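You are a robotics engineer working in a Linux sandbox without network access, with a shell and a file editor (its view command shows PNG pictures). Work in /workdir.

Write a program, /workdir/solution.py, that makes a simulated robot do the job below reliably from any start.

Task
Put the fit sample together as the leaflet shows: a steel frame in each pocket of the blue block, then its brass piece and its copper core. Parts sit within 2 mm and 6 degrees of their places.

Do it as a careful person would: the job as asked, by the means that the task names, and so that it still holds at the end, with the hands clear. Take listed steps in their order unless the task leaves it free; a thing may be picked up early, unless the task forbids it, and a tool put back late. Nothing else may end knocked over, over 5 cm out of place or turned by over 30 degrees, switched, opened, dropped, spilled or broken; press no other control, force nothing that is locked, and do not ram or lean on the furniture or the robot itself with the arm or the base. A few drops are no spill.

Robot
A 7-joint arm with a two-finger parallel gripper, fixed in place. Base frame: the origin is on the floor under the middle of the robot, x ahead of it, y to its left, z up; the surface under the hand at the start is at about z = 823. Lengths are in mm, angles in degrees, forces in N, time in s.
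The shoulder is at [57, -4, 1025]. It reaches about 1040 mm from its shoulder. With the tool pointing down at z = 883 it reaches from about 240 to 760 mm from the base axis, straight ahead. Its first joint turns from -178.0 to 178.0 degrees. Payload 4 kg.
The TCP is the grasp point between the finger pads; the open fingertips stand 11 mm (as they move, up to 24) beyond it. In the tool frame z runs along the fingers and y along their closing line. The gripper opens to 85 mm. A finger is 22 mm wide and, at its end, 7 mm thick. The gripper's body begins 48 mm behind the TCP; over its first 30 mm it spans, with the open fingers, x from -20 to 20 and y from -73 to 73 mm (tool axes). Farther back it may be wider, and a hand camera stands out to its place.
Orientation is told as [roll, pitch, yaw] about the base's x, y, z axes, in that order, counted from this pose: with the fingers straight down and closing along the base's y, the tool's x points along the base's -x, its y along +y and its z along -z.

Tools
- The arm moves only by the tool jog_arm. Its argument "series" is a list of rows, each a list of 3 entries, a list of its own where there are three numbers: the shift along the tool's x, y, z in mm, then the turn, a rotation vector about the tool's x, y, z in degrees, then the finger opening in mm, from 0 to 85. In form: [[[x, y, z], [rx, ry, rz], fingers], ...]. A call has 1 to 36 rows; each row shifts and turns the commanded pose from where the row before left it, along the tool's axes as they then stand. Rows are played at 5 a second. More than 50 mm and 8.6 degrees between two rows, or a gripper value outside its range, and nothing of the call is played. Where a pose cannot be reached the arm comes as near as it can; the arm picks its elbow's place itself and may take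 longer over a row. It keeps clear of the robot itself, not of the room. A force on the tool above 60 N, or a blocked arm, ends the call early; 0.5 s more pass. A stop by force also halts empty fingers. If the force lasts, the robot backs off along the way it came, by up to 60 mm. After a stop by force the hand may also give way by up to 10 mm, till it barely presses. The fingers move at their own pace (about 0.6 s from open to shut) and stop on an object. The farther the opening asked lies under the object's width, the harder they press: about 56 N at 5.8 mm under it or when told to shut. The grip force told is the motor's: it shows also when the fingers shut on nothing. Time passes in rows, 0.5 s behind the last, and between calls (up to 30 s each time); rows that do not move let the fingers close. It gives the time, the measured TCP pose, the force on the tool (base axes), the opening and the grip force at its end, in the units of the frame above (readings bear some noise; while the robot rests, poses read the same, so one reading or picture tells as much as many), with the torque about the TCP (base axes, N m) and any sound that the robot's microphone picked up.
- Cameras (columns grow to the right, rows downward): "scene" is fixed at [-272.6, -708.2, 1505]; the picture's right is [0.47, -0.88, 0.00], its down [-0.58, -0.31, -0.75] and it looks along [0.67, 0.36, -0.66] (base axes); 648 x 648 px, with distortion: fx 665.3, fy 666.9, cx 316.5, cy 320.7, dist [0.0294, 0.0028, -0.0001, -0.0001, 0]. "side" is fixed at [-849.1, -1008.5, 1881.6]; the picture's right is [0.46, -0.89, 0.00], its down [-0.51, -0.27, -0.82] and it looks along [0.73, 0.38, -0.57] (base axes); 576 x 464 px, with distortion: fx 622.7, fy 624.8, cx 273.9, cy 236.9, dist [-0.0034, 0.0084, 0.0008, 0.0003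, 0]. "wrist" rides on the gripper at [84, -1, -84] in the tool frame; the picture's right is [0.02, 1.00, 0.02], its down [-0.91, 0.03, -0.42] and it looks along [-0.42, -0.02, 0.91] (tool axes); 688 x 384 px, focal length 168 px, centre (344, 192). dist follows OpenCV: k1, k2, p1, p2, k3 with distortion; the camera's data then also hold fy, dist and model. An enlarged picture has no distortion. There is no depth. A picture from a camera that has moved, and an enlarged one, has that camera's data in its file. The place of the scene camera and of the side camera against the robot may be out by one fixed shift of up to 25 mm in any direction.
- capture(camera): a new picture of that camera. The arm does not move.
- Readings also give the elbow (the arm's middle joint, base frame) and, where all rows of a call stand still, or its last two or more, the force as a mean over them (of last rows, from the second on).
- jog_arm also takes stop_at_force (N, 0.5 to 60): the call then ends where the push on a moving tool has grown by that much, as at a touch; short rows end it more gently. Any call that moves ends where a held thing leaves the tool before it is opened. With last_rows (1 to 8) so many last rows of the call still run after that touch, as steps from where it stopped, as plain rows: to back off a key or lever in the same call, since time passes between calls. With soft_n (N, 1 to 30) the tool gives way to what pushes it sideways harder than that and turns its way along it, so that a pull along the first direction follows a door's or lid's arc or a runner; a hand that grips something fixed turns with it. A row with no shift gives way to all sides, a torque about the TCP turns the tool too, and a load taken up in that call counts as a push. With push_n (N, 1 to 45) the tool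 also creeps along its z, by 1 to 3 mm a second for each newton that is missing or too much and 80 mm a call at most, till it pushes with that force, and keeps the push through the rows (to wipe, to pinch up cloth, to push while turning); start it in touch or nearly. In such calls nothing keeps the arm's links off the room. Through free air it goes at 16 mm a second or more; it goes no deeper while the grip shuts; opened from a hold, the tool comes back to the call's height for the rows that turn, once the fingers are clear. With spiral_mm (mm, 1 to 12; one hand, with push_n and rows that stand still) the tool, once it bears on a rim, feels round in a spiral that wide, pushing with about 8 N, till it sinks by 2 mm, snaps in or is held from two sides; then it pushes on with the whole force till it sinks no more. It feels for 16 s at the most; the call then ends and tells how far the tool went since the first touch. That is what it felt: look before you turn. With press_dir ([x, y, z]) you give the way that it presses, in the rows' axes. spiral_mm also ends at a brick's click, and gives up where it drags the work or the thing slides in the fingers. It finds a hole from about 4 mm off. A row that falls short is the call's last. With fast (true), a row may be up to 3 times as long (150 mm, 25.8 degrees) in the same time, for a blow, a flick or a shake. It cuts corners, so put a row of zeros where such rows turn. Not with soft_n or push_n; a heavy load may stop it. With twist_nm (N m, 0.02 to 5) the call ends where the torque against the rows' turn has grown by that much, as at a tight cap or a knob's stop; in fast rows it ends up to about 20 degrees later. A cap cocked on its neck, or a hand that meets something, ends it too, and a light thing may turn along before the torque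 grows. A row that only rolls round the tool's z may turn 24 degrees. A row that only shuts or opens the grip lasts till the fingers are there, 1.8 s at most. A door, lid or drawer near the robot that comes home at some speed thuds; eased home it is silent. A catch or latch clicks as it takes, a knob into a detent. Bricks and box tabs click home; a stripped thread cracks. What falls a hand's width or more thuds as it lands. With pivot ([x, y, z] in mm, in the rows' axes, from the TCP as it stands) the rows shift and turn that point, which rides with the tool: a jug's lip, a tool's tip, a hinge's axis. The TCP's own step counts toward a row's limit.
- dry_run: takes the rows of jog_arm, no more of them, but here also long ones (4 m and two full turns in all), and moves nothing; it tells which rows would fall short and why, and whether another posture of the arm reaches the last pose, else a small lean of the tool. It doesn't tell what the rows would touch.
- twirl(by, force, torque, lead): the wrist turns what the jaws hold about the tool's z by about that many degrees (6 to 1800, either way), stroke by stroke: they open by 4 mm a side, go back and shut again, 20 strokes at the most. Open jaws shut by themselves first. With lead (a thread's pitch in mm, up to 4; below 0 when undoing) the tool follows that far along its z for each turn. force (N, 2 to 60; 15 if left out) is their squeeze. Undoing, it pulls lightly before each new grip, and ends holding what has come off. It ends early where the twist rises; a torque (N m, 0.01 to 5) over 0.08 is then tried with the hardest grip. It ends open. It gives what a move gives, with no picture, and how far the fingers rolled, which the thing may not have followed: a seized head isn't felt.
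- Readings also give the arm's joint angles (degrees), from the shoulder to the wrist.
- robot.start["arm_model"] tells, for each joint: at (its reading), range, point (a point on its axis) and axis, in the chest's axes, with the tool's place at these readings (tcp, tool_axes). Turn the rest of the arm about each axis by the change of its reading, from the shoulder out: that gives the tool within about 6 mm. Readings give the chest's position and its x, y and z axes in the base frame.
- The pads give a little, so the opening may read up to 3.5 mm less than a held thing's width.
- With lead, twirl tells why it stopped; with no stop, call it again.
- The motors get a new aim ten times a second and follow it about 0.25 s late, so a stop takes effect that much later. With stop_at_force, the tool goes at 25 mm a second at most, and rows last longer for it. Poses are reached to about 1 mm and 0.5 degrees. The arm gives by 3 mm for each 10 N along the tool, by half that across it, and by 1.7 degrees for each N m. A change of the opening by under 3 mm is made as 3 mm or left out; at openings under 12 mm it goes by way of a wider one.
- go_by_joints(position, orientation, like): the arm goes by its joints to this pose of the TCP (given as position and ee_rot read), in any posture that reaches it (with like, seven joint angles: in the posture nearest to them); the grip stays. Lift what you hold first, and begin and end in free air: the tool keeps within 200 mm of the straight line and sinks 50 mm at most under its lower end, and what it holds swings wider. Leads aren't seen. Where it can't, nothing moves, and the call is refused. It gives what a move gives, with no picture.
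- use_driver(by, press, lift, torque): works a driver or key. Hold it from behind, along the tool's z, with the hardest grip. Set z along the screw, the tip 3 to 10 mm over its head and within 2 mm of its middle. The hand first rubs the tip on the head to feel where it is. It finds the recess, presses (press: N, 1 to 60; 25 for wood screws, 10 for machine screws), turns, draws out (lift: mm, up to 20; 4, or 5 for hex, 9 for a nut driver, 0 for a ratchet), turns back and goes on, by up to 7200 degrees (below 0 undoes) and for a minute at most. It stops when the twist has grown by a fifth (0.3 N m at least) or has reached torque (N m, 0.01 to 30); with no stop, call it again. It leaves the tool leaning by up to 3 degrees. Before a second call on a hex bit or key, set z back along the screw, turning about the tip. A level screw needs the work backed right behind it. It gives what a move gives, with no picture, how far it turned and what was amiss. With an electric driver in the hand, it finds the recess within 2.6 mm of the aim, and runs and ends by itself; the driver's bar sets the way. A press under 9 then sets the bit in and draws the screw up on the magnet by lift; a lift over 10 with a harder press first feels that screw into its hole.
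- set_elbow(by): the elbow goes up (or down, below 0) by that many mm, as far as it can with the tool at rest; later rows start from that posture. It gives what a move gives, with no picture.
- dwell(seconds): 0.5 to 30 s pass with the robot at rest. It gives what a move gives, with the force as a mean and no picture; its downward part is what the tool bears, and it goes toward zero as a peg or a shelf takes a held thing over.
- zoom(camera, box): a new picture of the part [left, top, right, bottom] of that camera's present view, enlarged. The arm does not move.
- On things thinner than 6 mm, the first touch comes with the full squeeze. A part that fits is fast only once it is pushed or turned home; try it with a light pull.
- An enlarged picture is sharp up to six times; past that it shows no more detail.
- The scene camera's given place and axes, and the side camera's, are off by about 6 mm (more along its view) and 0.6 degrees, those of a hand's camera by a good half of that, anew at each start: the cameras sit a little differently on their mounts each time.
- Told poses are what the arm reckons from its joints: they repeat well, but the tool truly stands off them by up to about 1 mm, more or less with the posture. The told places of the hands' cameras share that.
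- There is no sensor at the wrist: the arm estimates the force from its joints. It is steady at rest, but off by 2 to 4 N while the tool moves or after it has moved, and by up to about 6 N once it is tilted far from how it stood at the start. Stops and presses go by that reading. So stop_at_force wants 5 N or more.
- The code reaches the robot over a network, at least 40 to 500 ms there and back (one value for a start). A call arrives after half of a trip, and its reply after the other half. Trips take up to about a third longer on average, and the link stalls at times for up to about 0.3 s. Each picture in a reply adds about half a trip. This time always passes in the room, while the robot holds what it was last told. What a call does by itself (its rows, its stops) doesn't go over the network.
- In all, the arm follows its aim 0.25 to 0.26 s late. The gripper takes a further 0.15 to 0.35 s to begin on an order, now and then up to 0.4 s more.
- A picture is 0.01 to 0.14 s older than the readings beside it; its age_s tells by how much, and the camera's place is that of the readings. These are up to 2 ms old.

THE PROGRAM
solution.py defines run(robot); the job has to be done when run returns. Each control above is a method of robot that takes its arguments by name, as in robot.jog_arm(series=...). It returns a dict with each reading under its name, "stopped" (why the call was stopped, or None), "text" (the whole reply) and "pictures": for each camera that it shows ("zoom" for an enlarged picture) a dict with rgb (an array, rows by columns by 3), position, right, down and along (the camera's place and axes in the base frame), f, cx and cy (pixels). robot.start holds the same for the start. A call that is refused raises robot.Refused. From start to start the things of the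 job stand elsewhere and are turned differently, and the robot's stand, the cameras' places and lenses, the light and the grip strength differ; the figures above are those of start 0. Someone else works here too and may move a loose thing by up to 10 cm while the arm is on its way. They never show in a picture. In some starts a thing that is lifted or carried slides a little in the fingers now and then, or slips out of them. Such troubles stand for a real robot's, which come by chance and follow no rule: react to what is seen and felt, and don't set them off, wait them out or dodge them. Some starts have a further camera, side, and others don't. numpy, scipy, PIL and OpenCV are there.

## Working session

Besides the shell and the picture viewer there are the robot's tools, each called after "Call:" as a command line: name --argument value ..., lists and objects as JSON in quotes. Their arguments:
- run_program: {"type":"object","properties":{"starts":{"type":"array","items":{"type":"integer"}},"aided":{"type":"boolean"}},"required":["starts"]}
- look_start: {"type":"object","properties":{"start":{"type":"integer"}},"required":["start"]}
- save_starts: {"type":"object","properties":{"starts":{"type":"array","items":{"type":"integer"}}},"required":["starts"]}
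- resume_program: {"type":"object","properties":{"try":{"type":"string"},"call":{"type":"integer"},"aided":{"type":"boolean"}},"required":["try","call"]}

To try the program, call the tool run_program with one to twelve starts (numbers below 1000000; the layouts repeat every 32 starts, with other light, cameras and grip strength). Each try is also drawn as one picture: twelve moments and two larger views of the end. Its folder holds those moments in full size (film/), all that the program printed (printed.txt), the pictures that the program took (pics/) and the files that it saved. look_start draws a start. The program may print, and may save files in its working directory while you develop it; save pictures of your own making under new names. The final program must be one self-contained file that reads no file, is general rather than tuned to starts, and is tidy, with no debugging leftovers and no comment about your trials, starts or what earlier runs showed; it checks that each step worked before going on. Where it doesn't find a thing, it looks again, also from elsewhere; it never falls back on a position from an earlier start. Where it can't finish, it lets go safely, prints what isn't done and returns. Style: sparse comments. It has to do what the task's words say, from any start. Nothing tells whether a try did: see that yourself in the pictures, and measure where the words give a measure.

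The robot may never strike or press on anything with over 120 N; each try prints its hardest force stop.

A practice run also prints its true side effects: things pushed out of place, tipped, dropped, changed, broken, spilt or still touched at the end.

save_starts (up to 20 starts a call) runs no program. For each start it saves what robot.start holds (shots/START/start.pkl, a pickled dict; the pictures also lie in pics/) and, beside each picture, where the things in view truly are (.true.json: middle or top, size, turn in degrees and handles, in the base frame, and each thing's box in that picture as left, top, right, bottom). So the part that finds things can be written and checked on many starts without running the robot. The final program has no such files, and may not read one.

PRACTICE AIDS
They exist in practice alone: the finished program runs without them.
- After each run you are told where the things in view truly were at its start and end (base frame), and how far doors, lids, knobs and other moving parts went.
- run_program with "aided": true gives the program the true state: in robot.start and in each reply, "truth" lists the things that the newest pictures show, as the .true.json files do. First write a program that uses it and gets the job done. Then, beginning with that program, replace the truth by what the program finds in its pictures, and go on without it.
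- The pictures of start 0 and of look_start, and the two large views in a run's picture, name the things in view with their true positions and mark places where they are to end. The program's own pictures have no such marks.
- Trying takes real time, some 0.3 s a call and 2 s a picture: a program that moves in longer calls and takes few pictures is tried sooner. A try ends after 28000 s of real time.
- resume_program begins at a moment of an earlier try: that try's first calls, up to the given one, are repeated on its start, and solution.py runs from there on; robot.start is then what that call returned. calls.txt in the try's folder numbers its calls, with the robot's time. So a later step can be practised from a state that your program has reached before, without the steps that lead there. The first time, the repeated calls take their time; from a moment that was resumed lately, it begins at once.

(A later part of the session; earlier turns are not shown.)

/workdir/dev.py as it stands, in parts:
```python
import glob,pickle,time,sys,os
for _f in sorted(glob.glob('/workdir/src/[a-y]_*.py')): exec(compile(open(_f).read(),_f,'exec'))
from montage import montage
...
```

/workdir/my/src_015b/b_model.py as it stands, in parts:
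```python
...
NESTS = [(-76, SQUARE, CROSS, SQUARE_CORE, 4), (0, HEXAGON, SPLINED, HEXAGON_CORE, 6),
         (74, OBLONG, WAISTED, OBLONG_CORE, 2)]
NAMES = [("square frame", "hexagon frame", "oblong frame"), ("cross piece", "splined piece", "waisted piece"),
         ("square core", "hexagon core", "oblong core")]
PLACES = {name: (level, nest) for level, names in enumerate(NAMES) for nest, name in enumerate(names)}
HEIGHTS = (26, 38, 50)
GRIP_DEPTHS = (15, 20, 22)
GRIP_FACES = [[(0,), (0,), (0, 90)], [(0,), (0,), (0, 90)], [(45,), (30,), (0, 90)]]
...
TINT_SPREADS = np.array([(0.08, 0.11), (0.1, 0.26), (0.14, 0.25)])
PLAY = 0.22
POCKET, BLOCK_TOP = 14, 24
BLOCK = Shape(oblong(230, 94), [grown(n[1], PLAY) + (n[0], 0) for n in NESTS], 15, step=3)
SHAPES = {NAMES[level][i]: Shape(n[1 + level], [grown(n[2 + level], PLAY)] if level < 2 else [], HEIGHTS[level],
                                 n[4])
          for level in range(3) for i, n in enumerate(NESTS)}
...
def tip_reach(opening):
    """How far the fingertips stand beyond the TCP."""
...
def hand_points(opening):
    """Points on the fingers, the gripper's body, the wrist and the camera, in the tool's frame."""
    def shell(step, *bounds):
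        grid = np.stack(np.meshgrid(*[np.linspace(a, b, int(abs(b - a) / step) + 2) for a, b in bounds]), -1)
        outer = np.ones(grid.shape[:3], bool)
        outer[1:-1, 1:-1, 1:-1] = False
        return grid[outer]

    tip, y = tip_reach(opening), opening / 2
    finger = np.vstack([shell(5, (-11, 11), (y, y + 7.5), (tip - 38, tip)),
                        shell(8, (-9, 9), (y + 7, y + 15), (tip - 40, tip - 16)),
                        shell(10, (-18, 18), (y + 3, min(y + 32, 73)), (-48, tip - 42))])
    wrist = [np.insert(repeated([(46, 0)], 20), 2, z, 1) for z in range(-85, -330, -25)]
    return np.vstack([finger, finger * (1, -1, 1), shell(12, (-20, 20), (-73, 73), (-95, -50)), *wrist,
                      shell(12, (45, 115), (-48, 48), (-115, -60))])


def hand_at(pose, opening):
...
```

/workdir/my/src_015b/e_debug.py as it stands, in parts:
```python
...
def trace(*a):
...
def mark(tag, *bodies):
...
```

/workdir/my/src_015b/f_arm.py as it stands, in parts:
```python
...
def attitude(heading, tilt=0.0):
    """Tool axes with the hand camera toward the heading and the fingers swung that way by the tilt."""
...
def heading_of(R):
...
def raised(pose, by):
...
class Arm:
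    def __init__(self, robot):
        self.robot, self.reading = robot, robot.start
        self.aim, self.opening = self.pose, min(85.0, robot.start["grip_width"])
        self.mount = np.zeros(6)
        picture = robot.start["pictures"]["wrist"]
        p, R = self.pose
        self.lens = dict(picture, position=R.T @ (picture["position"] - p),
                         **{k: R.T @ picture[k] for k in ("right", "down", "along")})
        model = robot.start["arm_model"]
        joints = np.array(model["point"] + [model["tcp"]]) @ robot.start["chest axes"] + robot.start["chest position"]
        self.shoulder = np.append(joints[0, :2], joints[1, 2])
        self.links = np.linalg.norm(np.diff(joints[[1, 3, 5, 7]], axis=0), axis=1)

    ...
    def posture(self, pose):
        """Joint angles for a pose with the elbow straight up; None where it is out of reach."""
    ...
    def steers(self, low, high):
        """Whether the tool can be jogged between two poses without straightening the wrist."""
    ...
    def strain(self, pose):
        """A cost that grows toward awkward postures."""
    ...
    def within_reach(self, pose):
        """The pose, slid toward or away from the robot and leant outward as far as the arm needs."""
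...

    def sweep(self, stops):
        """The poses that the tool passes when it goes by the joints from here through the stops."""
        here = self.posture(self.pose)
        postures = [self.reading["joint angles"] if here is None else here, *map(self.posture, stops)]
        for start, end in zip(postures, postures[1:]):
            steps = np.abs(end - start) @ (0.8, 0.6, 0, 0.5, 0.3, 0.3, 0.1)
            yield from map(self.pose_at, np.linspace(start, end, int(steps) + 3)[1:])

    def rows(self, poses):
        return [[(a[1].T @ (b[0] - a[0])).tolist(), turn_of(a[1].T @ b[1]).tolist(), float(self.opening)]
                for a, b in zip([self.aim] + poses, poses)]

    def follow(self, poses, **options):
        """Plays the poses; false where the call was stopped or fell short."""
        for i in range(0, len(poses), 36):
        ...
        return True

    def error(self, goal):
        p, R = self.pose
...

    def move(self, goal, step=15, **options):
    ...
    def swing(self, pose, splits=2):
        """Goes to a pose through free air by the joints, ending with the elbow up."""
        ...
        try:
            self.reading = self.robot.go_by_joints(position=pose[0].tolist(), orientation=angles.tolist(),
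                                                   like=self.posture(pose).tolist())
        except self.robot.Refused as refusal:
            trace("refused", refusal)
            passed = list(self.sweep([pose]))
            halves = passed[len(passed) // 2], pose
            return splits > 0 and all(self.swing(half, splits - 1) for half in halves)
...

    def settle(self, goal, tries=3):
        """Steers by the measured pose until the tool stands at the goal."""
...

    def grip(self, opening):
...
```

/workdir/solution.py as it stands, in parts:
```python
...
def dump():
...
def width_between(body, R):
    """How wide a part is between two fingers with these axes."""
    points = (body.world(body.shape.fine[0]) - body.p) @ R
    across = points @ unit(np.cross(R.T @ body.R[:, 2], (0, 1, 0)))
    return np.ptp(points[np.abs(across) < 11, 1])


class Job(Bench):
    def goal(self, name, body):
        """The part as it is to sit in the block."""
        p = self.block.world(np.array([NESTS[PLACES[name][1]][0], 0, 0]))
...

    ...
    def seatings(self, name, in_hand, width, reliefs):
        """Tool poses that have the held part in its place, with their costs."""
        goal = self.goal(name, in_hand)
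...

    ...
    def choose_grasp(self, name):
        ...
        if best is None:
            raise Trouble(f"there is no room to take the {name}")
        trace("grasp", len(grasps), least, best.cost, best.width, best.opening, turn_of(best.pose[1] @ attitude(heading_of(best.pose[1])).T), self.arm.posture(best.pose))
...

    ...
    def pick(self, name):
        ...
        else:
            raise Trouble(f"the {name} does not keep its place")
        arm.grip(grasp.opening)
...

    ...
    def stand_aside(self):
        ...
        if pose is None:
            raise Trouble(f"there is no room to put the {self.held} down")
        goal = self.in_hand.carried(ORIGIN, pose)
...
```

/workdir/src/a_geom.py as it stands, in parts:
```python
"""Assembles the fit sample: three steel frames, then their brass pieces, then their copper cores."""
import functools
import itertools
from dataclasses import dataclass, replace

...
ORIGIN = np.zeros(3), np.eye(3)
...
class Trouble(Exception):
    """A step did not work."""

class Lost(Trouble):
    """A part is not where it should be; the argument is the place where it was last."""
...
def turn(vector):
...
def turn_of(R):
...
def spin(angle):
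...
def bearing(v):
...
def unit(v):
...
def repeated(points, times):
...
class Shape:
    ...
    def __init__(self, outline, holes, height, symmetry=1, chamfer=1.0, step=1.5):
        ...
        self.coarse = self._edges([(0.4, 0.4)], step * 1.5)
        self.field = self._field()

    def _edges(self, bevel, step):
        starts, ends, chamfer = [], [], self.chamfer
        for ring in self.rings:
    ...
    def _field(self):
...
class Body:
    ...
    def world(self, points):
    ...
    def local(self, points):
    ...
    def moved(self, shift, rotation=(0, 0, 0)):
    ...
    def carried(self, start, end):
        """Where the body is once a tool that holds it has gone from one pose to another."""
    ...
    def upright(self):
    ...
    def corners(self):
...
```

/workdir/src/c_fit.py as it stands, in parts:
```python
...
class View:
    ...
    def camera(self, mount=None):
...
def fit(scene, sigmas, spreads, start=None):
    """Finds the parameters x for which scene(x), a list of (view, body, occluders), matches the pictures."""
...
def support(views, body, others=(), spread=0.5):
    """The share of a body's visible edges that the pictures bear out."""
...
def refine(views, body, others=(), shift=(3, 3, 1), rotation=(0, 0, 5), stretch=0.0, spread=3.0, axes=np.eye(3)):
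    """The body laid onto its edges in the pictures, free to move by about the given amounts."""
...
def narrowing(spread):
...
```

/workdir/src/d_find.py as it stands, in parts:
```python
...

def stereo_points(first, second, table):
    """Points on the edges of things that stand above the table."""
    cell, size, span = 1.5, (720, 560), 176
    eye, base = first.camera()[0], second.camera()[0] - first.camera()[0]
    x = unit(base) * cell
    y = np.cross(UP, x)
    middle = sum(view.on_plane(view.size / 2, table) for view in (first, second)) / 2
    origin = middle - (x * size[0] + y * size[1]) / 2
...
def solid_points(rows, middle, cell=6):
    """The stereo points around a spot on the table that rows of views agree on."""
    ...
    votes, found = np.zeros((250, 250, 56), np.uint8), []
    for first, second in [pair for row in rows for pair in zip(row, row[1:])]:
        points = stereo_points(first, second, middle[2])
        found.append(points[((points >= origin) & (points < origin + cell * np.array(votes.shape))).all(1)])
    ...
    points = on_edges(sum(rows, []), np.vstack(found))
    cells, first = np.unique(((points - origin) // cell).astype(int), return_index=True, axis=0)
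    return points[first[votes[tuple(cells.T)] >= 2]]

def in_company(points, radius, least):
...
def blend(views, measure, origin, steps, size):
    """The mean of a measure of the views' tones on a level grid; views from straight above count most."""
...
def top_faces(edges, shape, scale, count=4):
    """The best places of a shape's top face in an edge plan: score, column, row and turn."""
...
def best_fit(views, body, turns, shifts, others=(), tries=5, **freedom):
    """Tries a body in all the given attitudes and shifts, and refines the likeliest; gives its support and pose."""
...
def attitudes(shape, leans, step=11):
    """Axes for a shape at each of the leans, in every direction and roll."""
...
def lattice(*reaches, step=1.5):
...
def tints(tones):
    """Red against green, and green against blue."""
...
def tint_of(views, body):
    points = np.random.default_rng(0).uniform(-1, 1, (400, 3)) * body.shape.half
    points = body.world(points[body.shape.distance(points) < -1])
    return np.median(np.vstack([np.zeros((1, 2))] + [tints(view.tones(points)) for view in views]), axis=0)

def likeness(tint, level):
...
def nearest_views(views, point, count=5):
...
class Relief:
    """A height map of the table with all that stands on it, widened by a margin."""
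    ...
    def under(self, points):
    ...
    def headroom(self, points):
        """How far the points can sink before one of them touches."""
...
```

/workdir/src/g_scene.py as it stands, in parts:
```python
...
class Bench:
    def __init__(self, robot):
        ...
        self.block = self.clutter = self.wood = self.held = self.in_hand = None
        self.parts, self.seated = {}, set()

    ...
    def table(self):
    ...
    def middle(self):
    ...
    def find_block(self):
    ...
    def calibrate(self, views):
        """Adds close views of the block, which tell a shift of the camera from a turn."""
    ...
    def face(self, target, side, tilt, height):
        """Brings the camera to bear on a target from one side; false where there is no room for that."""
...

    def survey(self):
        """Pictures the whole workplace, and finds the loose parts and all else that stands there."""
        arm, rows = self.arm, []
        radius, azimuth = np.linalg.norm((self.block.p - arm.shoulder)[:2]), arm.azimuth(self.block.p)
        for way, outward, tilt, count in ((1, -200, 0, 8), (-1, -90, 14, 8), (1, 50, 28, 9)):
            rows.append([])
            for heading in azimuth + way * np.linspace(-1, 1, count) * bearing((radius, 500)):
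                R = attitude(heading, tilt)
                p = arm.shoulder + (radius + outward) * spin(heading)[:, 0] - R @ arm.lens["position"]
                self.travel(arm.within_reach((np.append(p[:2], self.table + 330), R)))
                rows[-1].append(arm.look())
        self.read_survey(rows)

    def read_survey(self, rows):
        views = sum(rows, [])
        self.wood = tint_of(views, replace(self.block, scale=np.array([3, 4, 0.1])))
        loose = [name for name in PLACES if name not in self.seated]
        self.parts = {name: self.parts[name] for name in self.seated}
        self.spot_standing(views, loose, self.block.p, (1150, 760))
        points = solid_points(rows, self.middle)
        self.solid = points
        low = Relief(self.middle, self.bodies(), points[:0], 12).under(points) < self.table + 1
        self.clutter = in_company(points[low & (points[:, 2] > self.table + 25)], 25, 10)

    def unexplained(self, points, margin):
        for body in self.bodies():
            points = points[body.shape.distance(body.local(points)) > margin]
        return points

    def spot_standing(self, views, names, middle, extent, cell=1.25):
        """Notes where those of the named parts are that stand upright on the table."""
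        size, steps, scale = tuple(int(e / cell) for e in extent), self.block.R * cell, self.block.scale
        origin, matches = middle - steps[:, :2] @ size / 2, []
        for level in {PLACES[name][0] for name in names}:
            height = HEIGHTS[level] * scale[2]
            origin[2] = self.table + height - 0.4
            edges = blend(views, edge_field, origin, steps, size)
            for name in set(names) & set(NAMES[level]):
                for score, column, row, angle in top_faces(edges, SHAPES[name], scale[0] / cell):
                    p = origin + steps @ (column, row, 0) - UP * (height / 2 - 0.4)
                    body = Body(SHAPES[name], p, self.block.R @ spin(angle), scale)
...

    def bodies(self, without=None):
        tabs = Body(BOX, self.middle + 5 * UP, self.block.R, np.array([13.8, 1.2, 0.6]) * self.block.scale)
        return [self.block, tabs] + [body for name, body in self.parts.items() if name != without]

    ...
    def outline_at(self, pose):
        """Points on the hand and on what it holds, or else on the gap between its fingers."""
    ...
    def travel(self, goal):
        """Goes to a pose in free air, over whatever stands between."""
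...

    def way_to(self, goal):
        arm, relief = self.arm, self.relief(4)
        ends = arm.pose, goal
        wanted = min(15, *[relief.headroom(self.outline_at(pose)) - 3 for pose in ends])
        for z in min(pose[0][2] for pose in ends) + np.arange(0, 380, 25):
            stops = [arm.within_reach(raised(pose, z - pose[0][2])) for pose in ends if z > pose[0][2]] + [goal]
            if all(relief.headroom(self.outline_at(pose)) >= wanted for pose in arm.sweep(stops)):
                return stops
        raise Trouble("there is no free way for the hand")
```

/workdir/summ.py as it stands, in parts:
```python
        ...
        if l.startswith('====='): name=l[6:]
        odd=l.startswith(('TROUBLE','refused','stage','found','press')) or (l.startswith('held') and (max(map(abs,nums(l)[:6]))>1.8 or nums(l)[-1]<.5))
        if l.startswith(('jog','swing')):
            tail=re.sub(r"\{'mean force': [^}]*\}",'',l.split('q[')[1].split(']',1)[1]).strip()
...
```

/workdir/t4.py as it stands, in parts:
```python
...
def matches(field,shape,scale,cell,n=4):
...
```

View /workdir/my/patch.png

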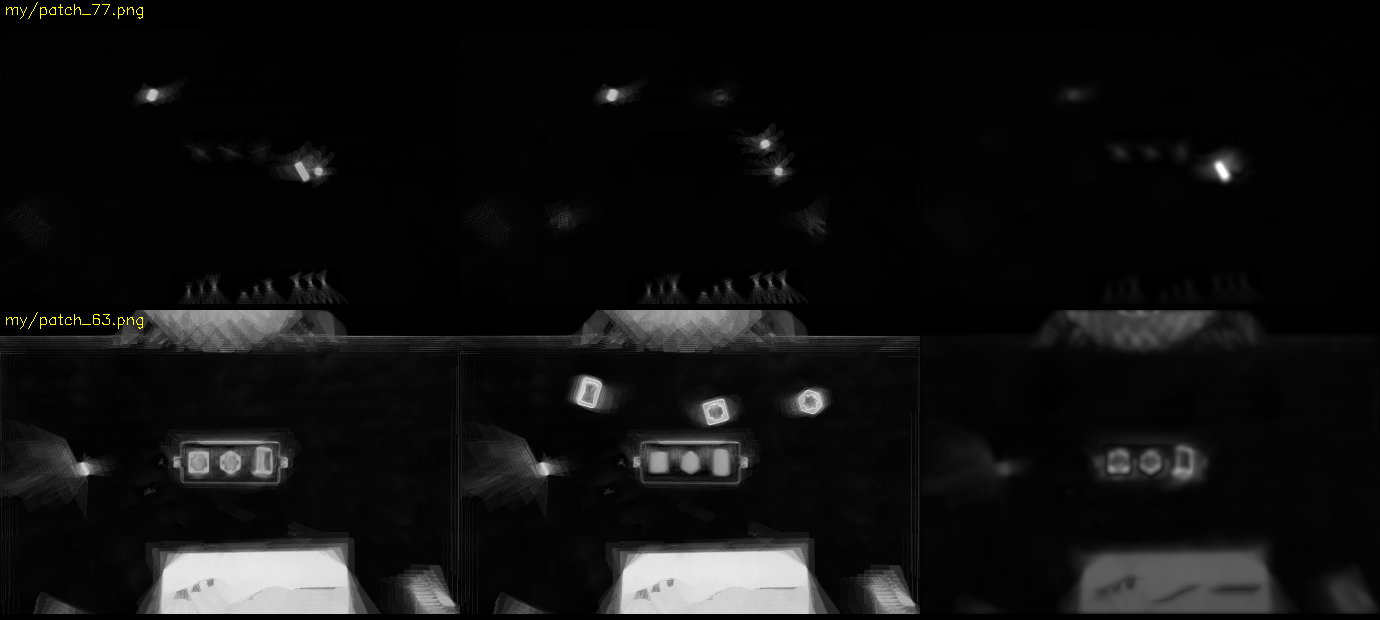

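```bash
cd /workdir && python - <<'E'
def sub(f,a,b,n=1):
    s=open(f).read(); assert s.count(a)>=1,(f,a); open(f,'w').write(s.replace(a,b,n))
def between(f,a,b,new):
    s=open(f).read(); i=s.index(a); j=s.index(b,i) if b else len(s); open(f,'w').write(s[:i]+new+s[j:])
sub('src/b_model.py','range(-85, -330, -25)','range(-85, -370, -25)')
between('src/f_arm.py','    def follow(','    def error(','''    def arrived(self, reply, goal):
        """Takes in the reply to a move; false where it was stopped or fell short."""
        self.reading, self.stopped = reply, reply["stopped"]
        trace("move", goal[0], self.pose[0] - goal[0], self.error(goal)[1], reply)
        if self.stopped or max(self.error(goal)) > 1.5:
            self.reading = self.robot.dwell(seconds=0.5)
            trace("dwell", goal[0], self.pose[0] - goal[0], self.error(goal)[1], self.reading)
        shift, angle = self.error(goal)
        self.aim = goal if not self.stopped and shift < 1.5 and angle < 0.7 else self.pose
        return not self.stopped and shift < 6 and angle < 3

    def follow(self, poses, **options):
        trace("jog", len(poses), options)
        return all(self.arrived(self.robot.jog_arm(series=self.rows(piece), **options), piece[-1])
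                   for piece in (poses[i:i + 36] for i in range(0, len(poses), 36)))

    def feel_in(self, force):
        """Bears down and feels round until what the tool holds sinks in."""
        self.follow([self.aim] * 4, push_n=force, spiral_mm=3, press_dir=(-self.aim[1][2]).tolist())
        self.aim = self.pose

''')
between('src/f_arm.py','''        try:
            self.reading = self.robot.go_by_joints''','    def settle(','''        try:
            reply = self.robot.go_by_joints(position=pose[0].tolist(), orientation=angles.tolist(),
                                            like=self.posture(pose).tolist())
        except self.robot.Refused as refusal:
            trace("refused", refusal)
            passed = list(self.sweep([pose]))
            halves = passed[len(passed) // 2], pose
            return splits > 0 and all(self.swing(half, splits - 1) for half in halves)
        return self.arrived(reply, pose)

''')
sub('src/f_arm.py','self.robot, self.reading = robot, robot.start','self.robot, self.reading, self.stopped = robot, robot.start, None')
between('src/f_arm.py','    def sweep(','    def rows(','''    def sweep(self, stops):
        """The poses that the tool passes when it goes by the joints from stop to stop."""
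        postures = [np.array(self.reading["joint angles"]) if q is None else q for q in map(self.posture, stops)]
        for start, end in zip(postures, postures[1:]):
            steps = np.abs(end - start) @ (0.8, 0.6, 0, 0.5, 0.3, 0.3, 0.1)
            yield from map(self.pose_at, np.linspace(start, end, int(steps) + 3)[1:])

''')
sub('src/f_arm.py','''passed = list(self.sweep([pose]))
            halves = passed[len(passed) // 2], pose''','''passed = list(self.sweep([self.pose, pose]))
            halves = passed[(len(passed) - 1) // 2], pose''')

f='src/g_scene.py'
sub(f,'self.parts, self.seated = {}, set()','self.parts, self.seated, self.first_views = {}, set(), []')
between(f,'    def survey(','    def bodies(','''    def survey(self):
        """Pictures the whole workplace, and finds the loose parts and all else that stands there."""
        arm, rows = self.arm, []
        radius, azimuth = np.linalg.norm((self.block.p - arm.shoulder)[:2]), arm.azimuth(self.block.p)
        for way, outward, tilt, count in ((1, -200, 0, 8), (-1, -90, 14, 8), (1, 50, 28, 9)):
            rows.append([])
            for heading in azimuth + way * np.linspace(-1, 1, count) * bearing((radius, 500)):
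                R = attitude(heading, tilt)
                p = arm.shoulder + (radius + outward) * spin(heading)[:, 0] - R @ arm.lens["position"]
                self.travel(arm.within_reach((np.append(p[:2], self.table + 330), R)))
                rows[-1].append(arm.look())
        return self.read_survey(rows)

    def read_survey(self, rows):
        views = sum(rows, [])
        self.first_views = self.first_views or views
        self.wood = tint_of(views, replace(self.block, scale=np.array([3, 4, 0.1])))
        self.parts = {name: self.parts[name] for name in self.seated}
        self.spot_standing(views, [name for name in PLACES if name not in self.seated], self.block.p, WORKPLACE)
        points = solid_points(rows, self.middle)
        self.solid = points
        bare = Relief(self.middle, self.bodies(), points[:0], 12).under(points) < self.table + 1
        self.clutter = in_company(points[bare & (points[:, 2] > self.table + 25)], 25, 10)
        return views

    def floor_plan(self, middle, extent, cell):
        """A grid on the table along the block: its origin, its steps and its size."""
        size, steps = tuple(int(length / cell) for length in extent), self.block.R * cell
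        return np.append((middle - steps[:, :2] @ size / 2)[:2], self.table), steps, size

    def has_room(self, body):
        points = body.world(np.vstack([body.shape.coarse[0], body.shape.bulk]))
        return all(other.shape.distance(other.local(points)).min() > -2.5 for other in self.bodies()[1:])

    def spot_standing(self, views, names, middle, extent, cell=1.25):
        """Notes where those of the named parts are that stand upright on the table."""
        (origin, steps, size), scale, matches = self.floor_plan(middle, extent, cell), self.block.scale, []
        for level in {PLACES[name][0] for name in names}:
            height = HEIGHTS[level] * scale[2]
            edges = blend(views, edge_field, origin + UP * (height - 0.4), steps, size)
            for name in set(names) & set(NAMES[level]):
                for score, column, row, angle in top_faces(edges, SHAPES[name], scale[0] / cell):
                    p = origin + steps @ (column, row, 0) + UP * height / 2
                    body = Body(SHAPES[name], p, self.block.R @ spin(angle), scale)
                    colour = likeness(tint_of(nearest_views(views, p), body) - self.wood, level)
                    matches.append((score * min(1, 0.5 + colour), name, body))
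        for score, name, body in sorted(matches, key=lambda match: -match[0]):
            if score > 0.3 and name not in self.parts and self.has_room(body):
                near = nearest_views(views, body.p)
                body = refine(near, body, self.bodies(), spread=1.5)
                trace("spot", name, score, support(near, body, self.bodies()), body.p)
                if support(near, body, self.bodies()) > 0.2:
                    self.parts[name] = body

    def patches(self, views, name, middle, extent, cell=2.5):
        """Places that have taken on the colour of a part since the first survey, the likeliest first."""
        (origin, steps, size), level = self.floor_plan(middle, extent, cell), PLACES[name][0]
        layers = origin + np.outer(range(4, 90, 10), UP)
        now, before = [np.stack([blend(some, lambda tone: likeness(tints(tone) - self.wood, level), layer, steps, size)
                                 for layer in layers]) for some in (views, self.first_views)]
        grid = (layers[:, None] + np.indices(size).T.reshape(-1, 2) @ steps[:, :2].T).reshape(-1, 3)
        alike = [body.moved(UP * 20) for other, body in self.parts.items() if PLACES[other][0] == level]
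        known = Relief(self.middle, alike, self.clutter[self.clutter[:, 2] > self.table + 75], 4)
        fresh = np.maximum(now - 0.7 * before, 0.3 * now) * (known.under(grid) < grid[:, 2]).reshape(now.shape)
        blur = SHAPES[name].radius / cell / 2.5
        score = ndimage.gaussian_filter(fresh, (0.7, blur, blur), mode="constant").ravel()
        score /= 1 + (np.linalg.norm((grid - middle)[:, :2], axis=1) / extent[0] * 2.5) ** 2
        for _ in range(3):
            p = grid[score.argmax()]
            trace("patch", score.max(), p)
            yield p
            score[np.linalg.norm((grid - p)[:, :2], axis=1) < 35] = 0

    def identify(self, name, place):
        """Looks closely at a place from several sides; true if the part is there, in whatever attitude."""
        body, others = Body(SHAPES[name], place, np.eye(3), self.block.scale), self.bodies()
        views = [self.arm.look(place + lattice(50, 50, 25, step=50))
                 for side, tilt in ((-100, 25), (0, 30), (0, -5), (100, 25)) if self.face(place, side, tilt, 110)]
        reach = 9 + 1.5 * int(body.shape.radius / 3)
        borne, seen = 0, None
        for leans in ((0, 90), range(11, 85, 11)):
            if views and (borne < 0.55 or 4 < seen.lean < 86):
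                borne, seen = max((borne, seen), best_fit(
                    views, body, attitudes(body.shape, leans), lattice(reach, reach, 18), others, shift=(3, 3, 3),
                    rotation=(5, 5, 5)), key=lambda entry: entry[0])
        trace("found", name, borne, seen and (seen.p, seen.lean, seen.foot - self.table, self.has_room(seen)))
        mark("found", seen)
        if borne < 0.42 or not self.has_room(seen):
            return False
        self.parts[name] = seen.upright() if seen.lean < 3 else seen
        self.clutter = self.clutter[seen.shape.distance(seen.local(self.clutter)) > 12]
        return True

    def search(self, name, place):
        """Looks for a part around the place where it was last, and then everywhere."""
        def found_in(views, middle, extent):
            if name not in self.parts:
                self.spot_standing(views, [name], middle, extent)
            standing = [self.parts.pop(name).p] if name in self.parts else []
            return any(self.identify(name, p)
                       for p in itertools.chain(standing, self.patches(views, name, middle, extent)))

        if place is not None:
            place = np.append(place[:2], self.table)
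            around = np.array([(-60, -130), (-60, 0), (-60, 130), (70, 130), (70, 0), (70, -130)])
            views = [self.arm.look() for offset in around @ spin(self.arm.azimuth(place))[:, :2].T
                     if self.face(place + offset, 0, 10, 220)]
            if views and found_in(views, place, (480, 480)):
                return True
        return found_in(self.survey(), self.block.p, WORKPLACE)

''')
sub(f,'return [self.block, tabs] + [body','return [tabs, self.block] + [body')
between(f,'    def way_to(',None,'''    def way_to(self, goal):
        """Stops that lead up, across and down to a pose."""
        arm, bare, wide = self.arm, self.relief(0), self.relief(4)

        def clear(stops, relief, gap):
            return all(relief.headroom(self.outline_at(pose)) >= gap for pose in arm.sweep(stops))

        def ladder(pose, z):
            rungs = np.linspace(0, z - pose[0][2], max(0, int(np.ceil((z - pose[0][2]) / 70))) + 1)[1:]
            return [pose] + [arm.within_reach(raised(pose, rise)) for rise in rungs]

        for z in min(arm.pose[0][2], goal[0][2]) + np.arange(0, 400, 20):
            up, down = ladder(arm.pose, z), ladder(goal, z)
            if clear([up[-1], down[-1]], wide, 13) and all(
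                    clear(leg, bare, min(5, bare.headroom(self.outline_at(leg[0])) - 2)) for leg in (up, down)):
                return up[1:] + down[::-1]
        raise Trouble("there is no free way for the hand")

    def check_held(self):
        if self.held and self.arm.width < width_between(self.in_hand, np.eye(3)) - 8:
            self.held = None
            raise Lost(self.arm.pose[0])


''')
sub('src/a_geom.py','''        self.field = self._field()
''','''        self.field = self._field()
        cloud = np.random.default_rng(0).uniform(-1, 1, (400, 3)) * self.half
        self.bulk = cloud[self.distance(cloud) < -1]
''')
sub('src/d_find.py','''    points = np.random.default_rng(0).uniform(-1, 1, (400, 3)) * body.shape.half
    points = body.world(points[body.shape.distance(points) < -1])
''','''    points = body.world(body.shape.bulk)
''')
sub('src/b_model.py','PLAY = 0.22\n','WORKPLACE = (1150, 760)\nPLAY = 0.22\n')
E
cat > src/h_job.py <<'E'
# ---------------------------------------------------------------- the job

@dataclass
class Grasp:
    pose: tuple
    width: float
    opening: float
    cost: float


def closing_lines(name, body):
    """Directions along which the fingers can close on a part."""
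    level, nest = PLACES[name]
    faces = [body.R @ spin(face + angle)[:, 0] for face in GRIP_FACES[level][nest]
             for angle in range(0, 360, 360 // body.shape.symmetry)]
    lines = [line for line in faces if abs(line[2]) < 0.4]
    if not lines:
        lines = [way * unit(np.cross(body.axis, UP)) for way in (1, -1)]
    return lines + [way * body.axis for way in (1, -1) if body.lean > 70]


def width_between(body, R):
    """How wide a part is between two fingers with these axes."""
    return np.ptp(body.corners() @ R[:, 1])


class Job(Bench):
    def goal(self, name, body):
        """The part as it is to sit in the block."""
        p = self.block.world(np.array([NESTS[PLACES[name][1]][0], 0, 0]))
        p[2] = self.block.top - POCKET * self.block.scale[2] + body.shape.half[2] * body.scale[2]
        return replace(body, p=p, R=self.block.R)

    def seat(self, name):
        level, nest = PLACES[name]
        return self.parts[NAMES[level - 1][nest]] if level else self.block

    def fingertips(self, name, R, share):
        """Where the fingertips go to take a part with these tool axes and this share of the full depth."""
        body, dip = self.parts[name], 11 * abs(R[2, 0])
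        if body.lean > 45:
            anchor, sink = body.p, min(9 * share, body.p[2] - self.table - 2.5 - dip)
        else:
            sink = (GRIP_DEPTHS[PLACES[name][0]] * body.scale[2] * share - dip * 0.6) / 2
            anchor = body.p + body.axis * (body.shape.half[2] * body.scale[2] - sink)
        tips = anchor + np.append(np.clip(sink / -R[2, 2], 6, 14) * R[:2, 2], -sink)
        return tips - R[:, 1] * ((tips - anchor) @ R[:, 1])

    def grasps(self, name, offset, reliefs):
        """The ways to take a part where it is, that far off its middle; the best first."""
        arm, body, found = self.arm, self.parts[name], []
        for line, tilt in itertools.product(closing_lines(name, body), range(-35, 75, 5)):
            heading, options = bearing(line) + 90, []
            R = tipping(line * (1, 1, 0), line) @ attitude(heading, tilt)
            width = width_between(body, R)
            for spare, share in itertools.product((16, 10, 6), (1, 0.7)):
                tips = self.fingertips(name, R, share) + offset * spin(heading)[:, 0]
                pose, opening = (tips - tip_reach(width) * R[:, 2], R), min(85, width + spare)
                points = np.vstack([hand_at(pose, opening), hand_at(pose, width)])
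                if reliefs[0].headroom(points) > 1.5:
                    cost = abs(tilt) + 16 - spare + 60 * (1 - share) + 20 * (reliefs[1].headroom(points) < 2)
                    options.append(Grasp(pose, width, opening, cost + 60 * abs(line[2])))
            for grasp in sorted(options, key=lambda option: option.cost)[:1]:
                if arm.steers(grasp.pose, raised(grasp.pose, 45)):
                    found.append(replace(grasp, cost=grasp.cost + arm.strain(grasp.pose)))
        return sorted(found, key=lambda grasp: grasp.cost)

    def seatings(self, name, in_hand, width, reliefs):
        """Tool poses that have the held part in its place, with their costs."""
        goal = self.goal(name, in_hand)
        over = turn((180 * (in_hand.R[2, 2] > 0), 0, 0))
        for angle in range(0, 360, 360 // goal.shape.symmetry) if in_hand.lean < 50 else ():
            R = goal.R @ spin(angle) @ over @ in_hand.R.T
            pose = goal.p - R @ in_hand.p, R
            points = np.vstack([hand_at(pose, min(85, width + 8)), hand_at(pose, width)])
            short, crowded = [max(0, 1.5 - relief.headroom(points)) for relief in reliefs]
            depth = self.seat(name).top - goal.foot
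            if short < min(18, depth - 4) and self.arm.steers(raised(pose, short), raised(pose, depth + 20)):
                yield self.arm.strain(pose) + short + 20 * (crowded > short + 5), pose

    def free_spots(self, name):
        """Bare places among the things of the sample where the hand can easily take a part, the nearest first."""
        arm, relief = self.arm, self.relief(7, name)
        disc = np.vstack([repeated([(r, 0)], 24) for r in np.linspace(0, max(SHAPES[name].radius, 25) + 22, 6)])
        spots = []
        for spot in self.middle + lattice(360, 240, 0, step=30) @ self.block.R.T:
            regrip = spot + UP * 45, attitude(arm.azimuth(spot))
            if (cv2.pointPolygonTest(self.area, tuple(spot[:2]), True) > -15 and arm.steers(regrip, raised(regrip, 45))
                    and relief.headroom(spot + np.insert(disc, 2, 1, 1)) > 0):
                spots.append(spot)
        near = self.parts[name].p if name in self.parts else arm.pose[0]
        return sorted(spots, key=lambda spot: np.linalg.norm(spot - near) + 1.2 * np.linalg.norm(spot - self.middle))

    def staging(self, in_hand, width, ups, spots, relief):
        """A tool pose that has the held part on one of the spots, with one of the given tool directions upward."""
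        arm = self.arm
        for level in (tipping(up, UP) for up in ups if up[2] < -0.35):
            drop = in_hand.carried(ORIGIN, (np.zeros(3), level))
            for spot, side in itertools.product(spots, sorted(range(-120, 121, 40), key=abs)):
                R = spin(arm.azimuth(spot) + side - heading_of(level)) @ level
                pose = spot + UP * (drop.p[2] - drop.foot) - R @ in_hand.p, R
                if relief.headroom(hand_at(pose, min(85, width + 10))) > 1 and arm.steers(pose, raised(pose, 45)):
                    return pose
        return None

    def choose_grasp(self, name, to_seat):
        """The best grasp that can seat the part, or else stand it up somewhere better, or else just move it there."""
        body, reliefs = self.parts[name], (self.relief(2, name), self.relief(7, name))
        grasps, least, best = [], 130, None
        for offset in (0, 6, -6):
            for grasp in self.grasps(name, offset, reliefs):
                grasps.append(grasp)
                if to_seat and grasp.cost < least:
                    for cost, _ in self.seatings(name, body.carried(grasp.pose, ORIGIN), grasp.width, reliefs):
                        if grasp.cost + cost < least:
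                            least, best = grasp.cost + cost, grasp
            if best:
                trace("grasp", len(grasps), least, best.cost, best.width, best.opening, turn_of(attitude(heading_of(best.pose[1])).T @ best.pose[1]), self.arm.posture(best.pose))
                return best
        spots = self.free_spots(name)[:25]
        for stand_up, grasp in itertools.product((True, False), grasps):
            in_hand = body.carried(grasp.pose, ORIGIN)
            if self.staging(in_hand, grasp.width, [-in_hand.axis if stand_up else grasp.pose[1][2]], spots, reliefs[1]):
                trace("stage", stand_up, len(grasps), grasp.cost, grasp.width, grasp.opening, turn_of(attitude(heading_of(grasp.pose[1])).T @ grasp.pose[1]), self.arm.posture(grasp.pose))
                return grasp
        raise Crowded(f"there is no room to take the {name}")

    def clear_over(self, pose, gap=17):
        return raised(pose, max(0, gap - self.relief(2).headroom(self.outline_at(pose))))

    def inspect(self, name, spread=3.0):
        """Looks at a loose part from where the hand is, and notes where exactly it is."""
        body, others = self.parts[name], self.bodies(name)
        views = [self.arm.look(body.corners())]
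        if body.lean < 1:
            seen = refine(views, body, others, stretch=0.02, spread=spread)
        else:
            seen = refine(views, body, others, (3, 3, 0.2), (0.5, 0.5, 5), spread=spread)
        trace("inspect", seen.p - body.p, turn_of(seen.R @ body.R.T), seen.scale, seen.foot - self.table, support(views, seen, others))
        mark("inspect", seen)
        if support(views, seen, others) < 0.45:
            raise Lost(self.parts.pop(name).p)
        self.parts[name] = seen

    def pick(self, name, to_seat=True):
        arm = self.arm
        grasp = self.choose_grasp(name, to_seat)
        for _ in range(3):
            arm.grip(grasp.opening)
            self.travel(self.clear_over(grasp.pose))
            self.inspect(name)
            grasp = self.choose_grasp(name, to_seat)
            over = np.append(grasp.pose[0][:2], arm.pose[0][2]), grasp.pose[1]
            if max(arm.error(over)) < 8:
                break
        else:
            raise Trouble(f"the {name} does not keep its place")
        arm.grip(grasp.opening)
        arm.settle(over)
        body = self.parts[name]
        if not arm.move(grasp.pose, 5, stop_at_force=10):
            raise Lost(self.parts.pop(name).p)
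        self.inspect(name, 1.5)
        if np.linalg.norm(self.parts[name].p - body.p) > 4:
            raise Trouble(f"the {name} has moved")
        arm.grip(0)
        trace("width", grasp.width, arm.width)
        if not -9 < arm.width - grasp.width < 4:
            raise Lost(self.parts.pop(name).p)
        self.held, self.in_hand = name, self.parts.pop(name).carried(arm.pose, ORIGIN)
        self.in_hand = self.in_hand.moved((0, -self.in_hand.p[1], 0))
        arm.move(self.clear_over(arm.aim), 8)
        self.measure_held()

    def measure_held(self, also=()):
        """Sees how the part sits in the fingers; gives the view, or None where the part can't be made out."""
        self.check_held()
        arm, body = self.arm, self.in_hand.carried(ORIGIN, self.arm.pose)
        views, axes = [arm.look(np.vstack([body.corners(), *also]), 14)], arm.pose[1]
        freedom = dict(shift=(2, 1, 2), rotation=(1, 4, 1), axes=axes)
        fits = [refine(views, body, spread=spread, **freedom) for spread in (0.8, 2.5)]
        borne, seen = max(((support(views, seen) - 0.02 * i, seen) for i, seen in enumerate(fits)), key=first)
        if borne < 0.7 or np.linalg.norm(seen.p - body.p) > 1.5:
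            turns = [turn(axes[:, 1] * swing) @ body.R @ spin(roll) for swing in range(-60, 61, 4)
                     for roll in ((0, 30) if body.shape.symmetry == 6 else (0,))]
            slid = best_fit(views, body, turns, lattice(18, 0, 24) @ axes.T, **freedom)
            borne, seen = max((borne, seen), (slid[0] - 0.04, slid[1]), key=first)
        trace("held", (seen.p - body.p) @ arm.pose[1], turn_of(seen.R @ body.R.T) @ arm.pose[1], borne)
        mark("held", seen)
        if borne < 0.4:
            return None
        self.in_hand = seen.carried(arm.pose, ORIGIN)
        return views[0]

    def deliver(self, name):
        """Puts the held part in its place or, where that does not work, stands it on the table."""
        arm, reliefs, touches = self.arm, (self.relief(2), self.relief(7)), 0
        for _ in range(6):
            seatings = [(cost + arm.error(pose)[1] / 30, pose)
                        for cost, pose in self.seatings(name, self.in_hand, arm.width, reliefs)]
            if not seatings or touches > 2:
                break
            pose = min(seatings, key=first)[1]
            goal = self.in_hand.carried(ORIGIN, pose)
            self.travel(self.clear_over(pose))
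            if self.line_up(name, goal, pose):
                if self.lower_in(name, goal, feel=touches > 0):
                    return self.release()
                touches += 1
            arm.move(self.clear_over(arm.aim), 5)
            self.check_held()
        self.stand_aside()

    def line_up(self, name, goal, planned):
        """Brings the held part just over its seat, judging both in the same picture; false if it has slid much."""
        arm, seat = self.arm, self.seat(name)
        fixed = [self.block] + [self.parts[other] for other in self.seated]
        for look in range(5):
            view = self.measure_held([goal.moved(UP * 5).corners()])
            R = goal.R @ self.in_hand.R.T
            if view is None or np.linalg.norm(turn_of(R @ planned[1].T)) > 6:
                break
            shift = fit(lambda x: [(view, body.moved(x), [self.in_hand.carried(ORIGIN, arm.pose)]
                                    + [other.moved(x) for other in fixed if other is not body]) for body in fixed],
                        (1, 1, 0.5), narrowing(1.2))
            over = goal.p + shift + UP * (seat.top + 4 - goal.foot) - R @ self.in_hand.p, R
            trace("line up", shift, over[0] - arm.pose[0], arm.error(over)[1])
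            mark("line", self.in_hand.carried(ORIGIN, arm.pose), *[body.moved(shift) for body in fixed])
            close = max(arm.error(over)) < 1.5
            if not close:
                arm.move((np.append(over[0][:2], max(over[0][2], arm.pose[0][2])), R))
                if not arm.move(over, 4, stop_at_force=10):
                    break
            arm.settle(over)
            if close and look:
                return True
        return False

    def lower_in(self, name, goal, feel):
        """Lowers the held part into its seat as far as the fingers have room."""
        arm, relief = self.arm, self.relief(2)

        def to_go():
            fingers = relief.headroom(hand_at(arm.pose, arm.width)) - 1.5
            return min(fingers, self.in_hand.carried(ORIGIN, arm.pose).foot - goal.foot)

        for force in (10, 20, None) if feel else (None,):
            if arm.move(raised(arm.aim, -np.clip(to_go(), 0, 8)), 1.5, stop_at_force=12) and to_go() > 0.5:
                arm.move(raised(arm.aim, -to_go()), 3, stop_at_force=20)
            self.check_held()
            trace("lowered", to_go())
            if to_go() < 2.5:
                return True
            if force:
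                arm.feel_in(force)
        return False

    def stand_aside(self):
        """Puts the held part down on a free spot of the table, upright if the hand can do so."""
        arm = self.arm
        for _ in range(3):
            pose = self.staging(self.in_hand, arm.width, [-self.in_hand.axis, arm.pose[1][2], -UP],
                                self.free_spots(self.held), self.relief(7))
            if pose is None:
                raise Trouble(f"there is no room to put the {self.held} down")
            goal = self.in_hand.carried(ORIGIN, pose)
            self.travel(self.clear_over(pose))
            self.measure_held()
            R = goal.R @ self.in_hand.R.T
            if np.linalg.norm(turn_of(R @ pose[1].T)) < 5:
                pose = goal.p - R @ self.in_hand.p, R
                break
        arm.move(self.clear_over(pose))
        arm.move(raised(pose, -1.5), 2, stop_at_force=8)
        self.check_held()
        self.release()

    def release(self):
        arm, body = self.arm, self.in_hand.carried(ORIGIN, self.arm.pose)
        self.parts[self.held], self.held = body.upright() if body.lean < 6 else body, None
        arm.grip(arm.width + 9)
        arm.move(self.clear_over(arm.aim), 8)

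    def sits(self, name):
        """Whether a picture from where the hand is shows the part in its place."""
        goal, others = self.goal(name, self.parts[name]), self.bodies(name)
        views = [self.arm.look(goal.corners(), 15)]
        seen = refine(views, goal, others, (0.5, 0.5, 3), (0, 0, 1), spread=1.5)
        trace("confirm", seen.p - goal.p, support(views, seen, others))
        mark("confirm", seen)
        return support(views, seen, others) > 0.45 and np.linalg.norm(seen.p - goal.p) < 2.5

    def confirm(self, name):
        goal = self.goal(name, self.parts[name])
        if np.linalg.norm((self.parts[name].p - goal.p)[:2]) < 5 and self.sits(name):
            self.parts[name] = goal
            self.seated.add(name)
        return name in self.seated

    def make_room(self, name):
        """Moves the nearest loose part away from one that it crowds."""
        def distance(other):
            return np.linalg.norm(self.parts[other].p - self.parts[name].p)

        for other in sorted(set(self.parts) - self.seated - {name}, key=distance):
            if distance(other) < 110:
                with contextlib.suppress(Crowded):
                    self.pick(other, to_seat=False)
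                    return self.stand_aside()
        raise Lost(None)

    def back_off(self):
        arm = self.arm
        if not self.held:
            arm.grip(max(arm.opening, arm.width + 7))
        arm.move(self.clear_over(raised(arm.pose, 20)), 8)

    def advance(self, name):
        """Takes one run at putting a part in, from whatever state things are in."""
        if self.held not in (None, name):
            self.stand_aside()
        if self.held is None:
            if name not in self.parts and not self.search(name, self.last_seen.get(name)):
                raise Missing(f"the {name} was not found")
            if self.confirm(name):
                return
            try:
                self.pick(name)
            except Crowded:
                return self.make_room(name)
        self.deliver(name)
        if not self.confirm(name) and self.block.shape.distance(self.block.local(self.parts[name].p) * (1, 1, 0)) < 30:
            raise Lost(self.parts.pop(name).p)
E
```

```text
(no output)
```

```bash
cd /workdir && cat > ed.py <<'E'
def sub(f,a,b,n=1):
    f='/workdir/src/'+f; s=open(f).read(); assert s.count(a)>=1,(f,a); open(f,'w').write(s.replace(a,b,n))
def between(f,a,b,new):
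    f='/workdir/src/'+f; s=open(f).read(); i=s.index(a); j=s.index(b,i) if b else len(s); open(f,'w').write(s[:i]+new+s[j:])
A,B,C,D,F,G,H='a_geom.py','b_model.py','c_fit.py','d_find.py','f_arm.py','g_scene.py','h_job.py'
E
python - <<'E'
from ed import *
between(A,'class Lost','# ------','''class Crowded(Trouble):
    """The hand has no room to take a part."""


first = operator.itemgetter(0)


''')
sub(A,'import functools\nimport itertools\n','import contextlib\nimport functools\nimport itertools\nimport operator\n')
sub(D,'def stereo_points(first, second, table)','def stereo_points(one, other, table)')
sub(D,'eye, base = first.camera()[0], second.camera()[0] - first.camera()[0]','eye, base = one.camera()[0], other.camera()[0] - one.camera()[0]')
sub(D,'(first, second)','(one, other)',2)
sub(D,'''    for first, second in [pair for row in rows for pair in zip(row, row[1:])]:
        points = stereo_points(first, second, middle[2])''','''    for pair in [pair for row in rows for pair in zip(row, row[1:])]:
        points = stereo_points(*pair, middle[2])''')
sub(D,'cells, first = np.unique','cells, index = np.unique'); sub(D,'points[first[votes','points[index[votes')
sub(D,'key=lambda entry: entry[0]','key=first')
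sub(G,'key=lambda entry: entry[0]','key=first',5)
sub(G,'self.bodies()[1:]','self.bodies()')
sub(G,'''            if score > 0.3 and name not in self.parts and self.has_room(body):''','''            apart = all(np.linalg.norm((other.p - body.p)[:2]) > 12 for other in self.bodies())
            if score > 0.3 and name not in self.parts and apart and self.has_room(body):''')
sub(G,'self.parts, self.seated, self.first_views = {}, set(), []','self.parts, self.last_seen, self.seated, self.first_views = {}, {}, set(), []')
sub(G,'''        self.parts = {name: self.parts[name] for name in self.seated}
        self.spot_standing(views, [name for name in PLACES if name not in self.seated], self.block.p, WORKPLACE)''','''        self.parts = {name: body for name, body in self.parts.items() if body.lean > 1 or body.foot > self.table + 5}
        self.spot_standing(views, PLACES.keys() - self.parts, self.block.p, WORKPLACE)''')
sub(G,'def search(self, name, place):','def search(self, name):')
sub(G,'''        if place is not None:
            place = np.append(place[:2], self.table)''','''        if name in self.last_seen:
            place = np.append(self.last_seen[name][:2], self.table)''')
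between(G,'    def check_held(',None,'''    def lose(self, name):
        self.last_seen[name] = self.parts.pop(name).p
        raise Trouble(f"the {name} is not where it should be")

    def let_go(self):
        name, body = self.held, self.in_hand.carried(ORIGIN, self.arm.pose)
        self.parts[name], self.held = body.upright() if body.lean < 6 else body, None
        return name

    def check_held(self):
        if self.held and self.arm.width < 7:
            self.lose(self.let_go())


''')
sub(H,'raise Lost(self.parts.pop(name).p)','self.lose(name)',9)
sub(H,'abs(line[2]) < 0.4]','abs(line[2]) < 0.45]')
sub(H,'''    return np.ptp(body.corners() @ R[:, 1])''','''    points = (body.world(body.shape.fine[0]) - body.p) @ R
    across = points @ unit(np.cross(body.axis @ R, (0, 1, 0)))
    return np.ptp(points[np.abs(across) < 11, 1])''')
sub(H,'''                if self.lower_in(name, goal, feel=touches > 0):
                    return self.release()
''','''                if self.lower_in(name, goal, feel=touches > 0):
                    self.release()
                    if not self.confirm(name):
                        self.lose(name)
                    return
''')
sub(H,'''        arm.move(raised(pose, -1.5), 2, stop_at_force=8)
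''','''        for force in (8, 16):
            if arm.pose[0][2] > pose[0][2] + 2:
                arm.move(raised(pose, -1.5), 2, stop_at_force=force)
''')
between(H,'    def release(','    def sits(','''    def release(self):
        arm = self.arm
        self.let_go()
        arm.grip(arm.width + 9)
        arm.move(self.clear_over(arm.aim), 8)

''')
between(H,'        raise Lost(None)',None,'''        self.lose(name)

    def back_off(self):
        arm = self.arm
        if not self.held:
            arm.grip(arm.opening or max(20, arm.width + 9))
        arm.move(self.clear_over(raised(arm.pose, max(0, self.table + 115 - arm.pose[0][2]))), 8)

    def advance(self, name):
        """Takes one run at putting a part in, from whatever state things are in."""
        self.check_held()
        if self.held not in (None, name):
            self.stand_aside()
        if self.held is None:
            for other in PLACES.keys() - self.parts - self.missing:
                if other not in self.parts and not self.search(other):
                    self.missing.add(other)
            if name not in self.parts or self.confirm(name):
                return
            try:
                self.pick(name)
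            except Crowded:
                return self.make_room(name)
        self.deliver(name)

    def install(self, name):
        self.missing.discard(name)
        for _ in range(5):
            if name in self.seated | self.missing:
                return
            trace("=====", name)
            try:
                self.advance(name)
            except (Trouble, self.robot.Refused) as trouble:
                trace("TROUBLE", repr(trouble))
                self.back_off()

    def do(self):
        views = self.find_block()
        self.survey()
        self.calibrate(views)
        self.area = cv2.convexHull(np.float32(np.vstack([body.corners()[:, :2] for body in self.bodies()])))
        for names in NAMES:
            for name in names * 3:
                self.install(name)
            if not self.seated.issuperset(names):
                raise Trouble("a step of the leaflet could not be finished")
        for nest in zip(*NAMES):
            self.face(self.parts[nest[0]].p, 0, 5, 90)
            self.seated -= {name for name in nest if not self.sits(name)}

    def withdraw(self):
        """Puts down what the hand may still hold, and takes the hand clear."""
        arm = self.arm
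        if self.held:
            with contextlib.suppress(Trouble):
                self.stand_aside()
        if self.held:
            arm.move(raised(arm.pose, self.table - self.in_hand.carried(ORIGIN, arm.pose).foot), 3, stop_at_force=10)
            self.release()
        if self.clutter is not None:
            self.back_off()
            self.face(self.block.p, 0, 10, 180)


def run(robot):
    job = Job(robot)
    for stage in (job.do, job.withdraw):
        try:
            stage()
        except (Trouble, robot.Refused) as trouble:
            print(f"Stopped: {trouble}.")
        finally:
            dump()
    left = [name for name in PLACES if name not in job.seated]
    print(f"Not done, not seen in place: {', '.join(left)}." if left else "All nine parts are seen in their places.")
''')
sub(H,'''class Job(Bench):
''','''class Job(Bench):
    def __init__(self, robot):
        super().__init__(robot)
        self.missing, self.area = set(), None

''')
E
sed -i "s/l.startswith(('jog','swing'))/l.startswith('move')/; s/('TROUBLE','refused','stage','found','press')/('TROUBLE','refused','stage','found','press','chaos')/" summ.py
cat src/*.py > solution.py && python -m pyflakes solution.py 2>&1 | head; python -c "import solution" && python t7.py 18 28 0 12 && python montage.py my/m.png 2 700 700 my/map18.png my/map28.png my/map0.png my/map12.png
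```

```text
python3.13: No module named pyflakes
```

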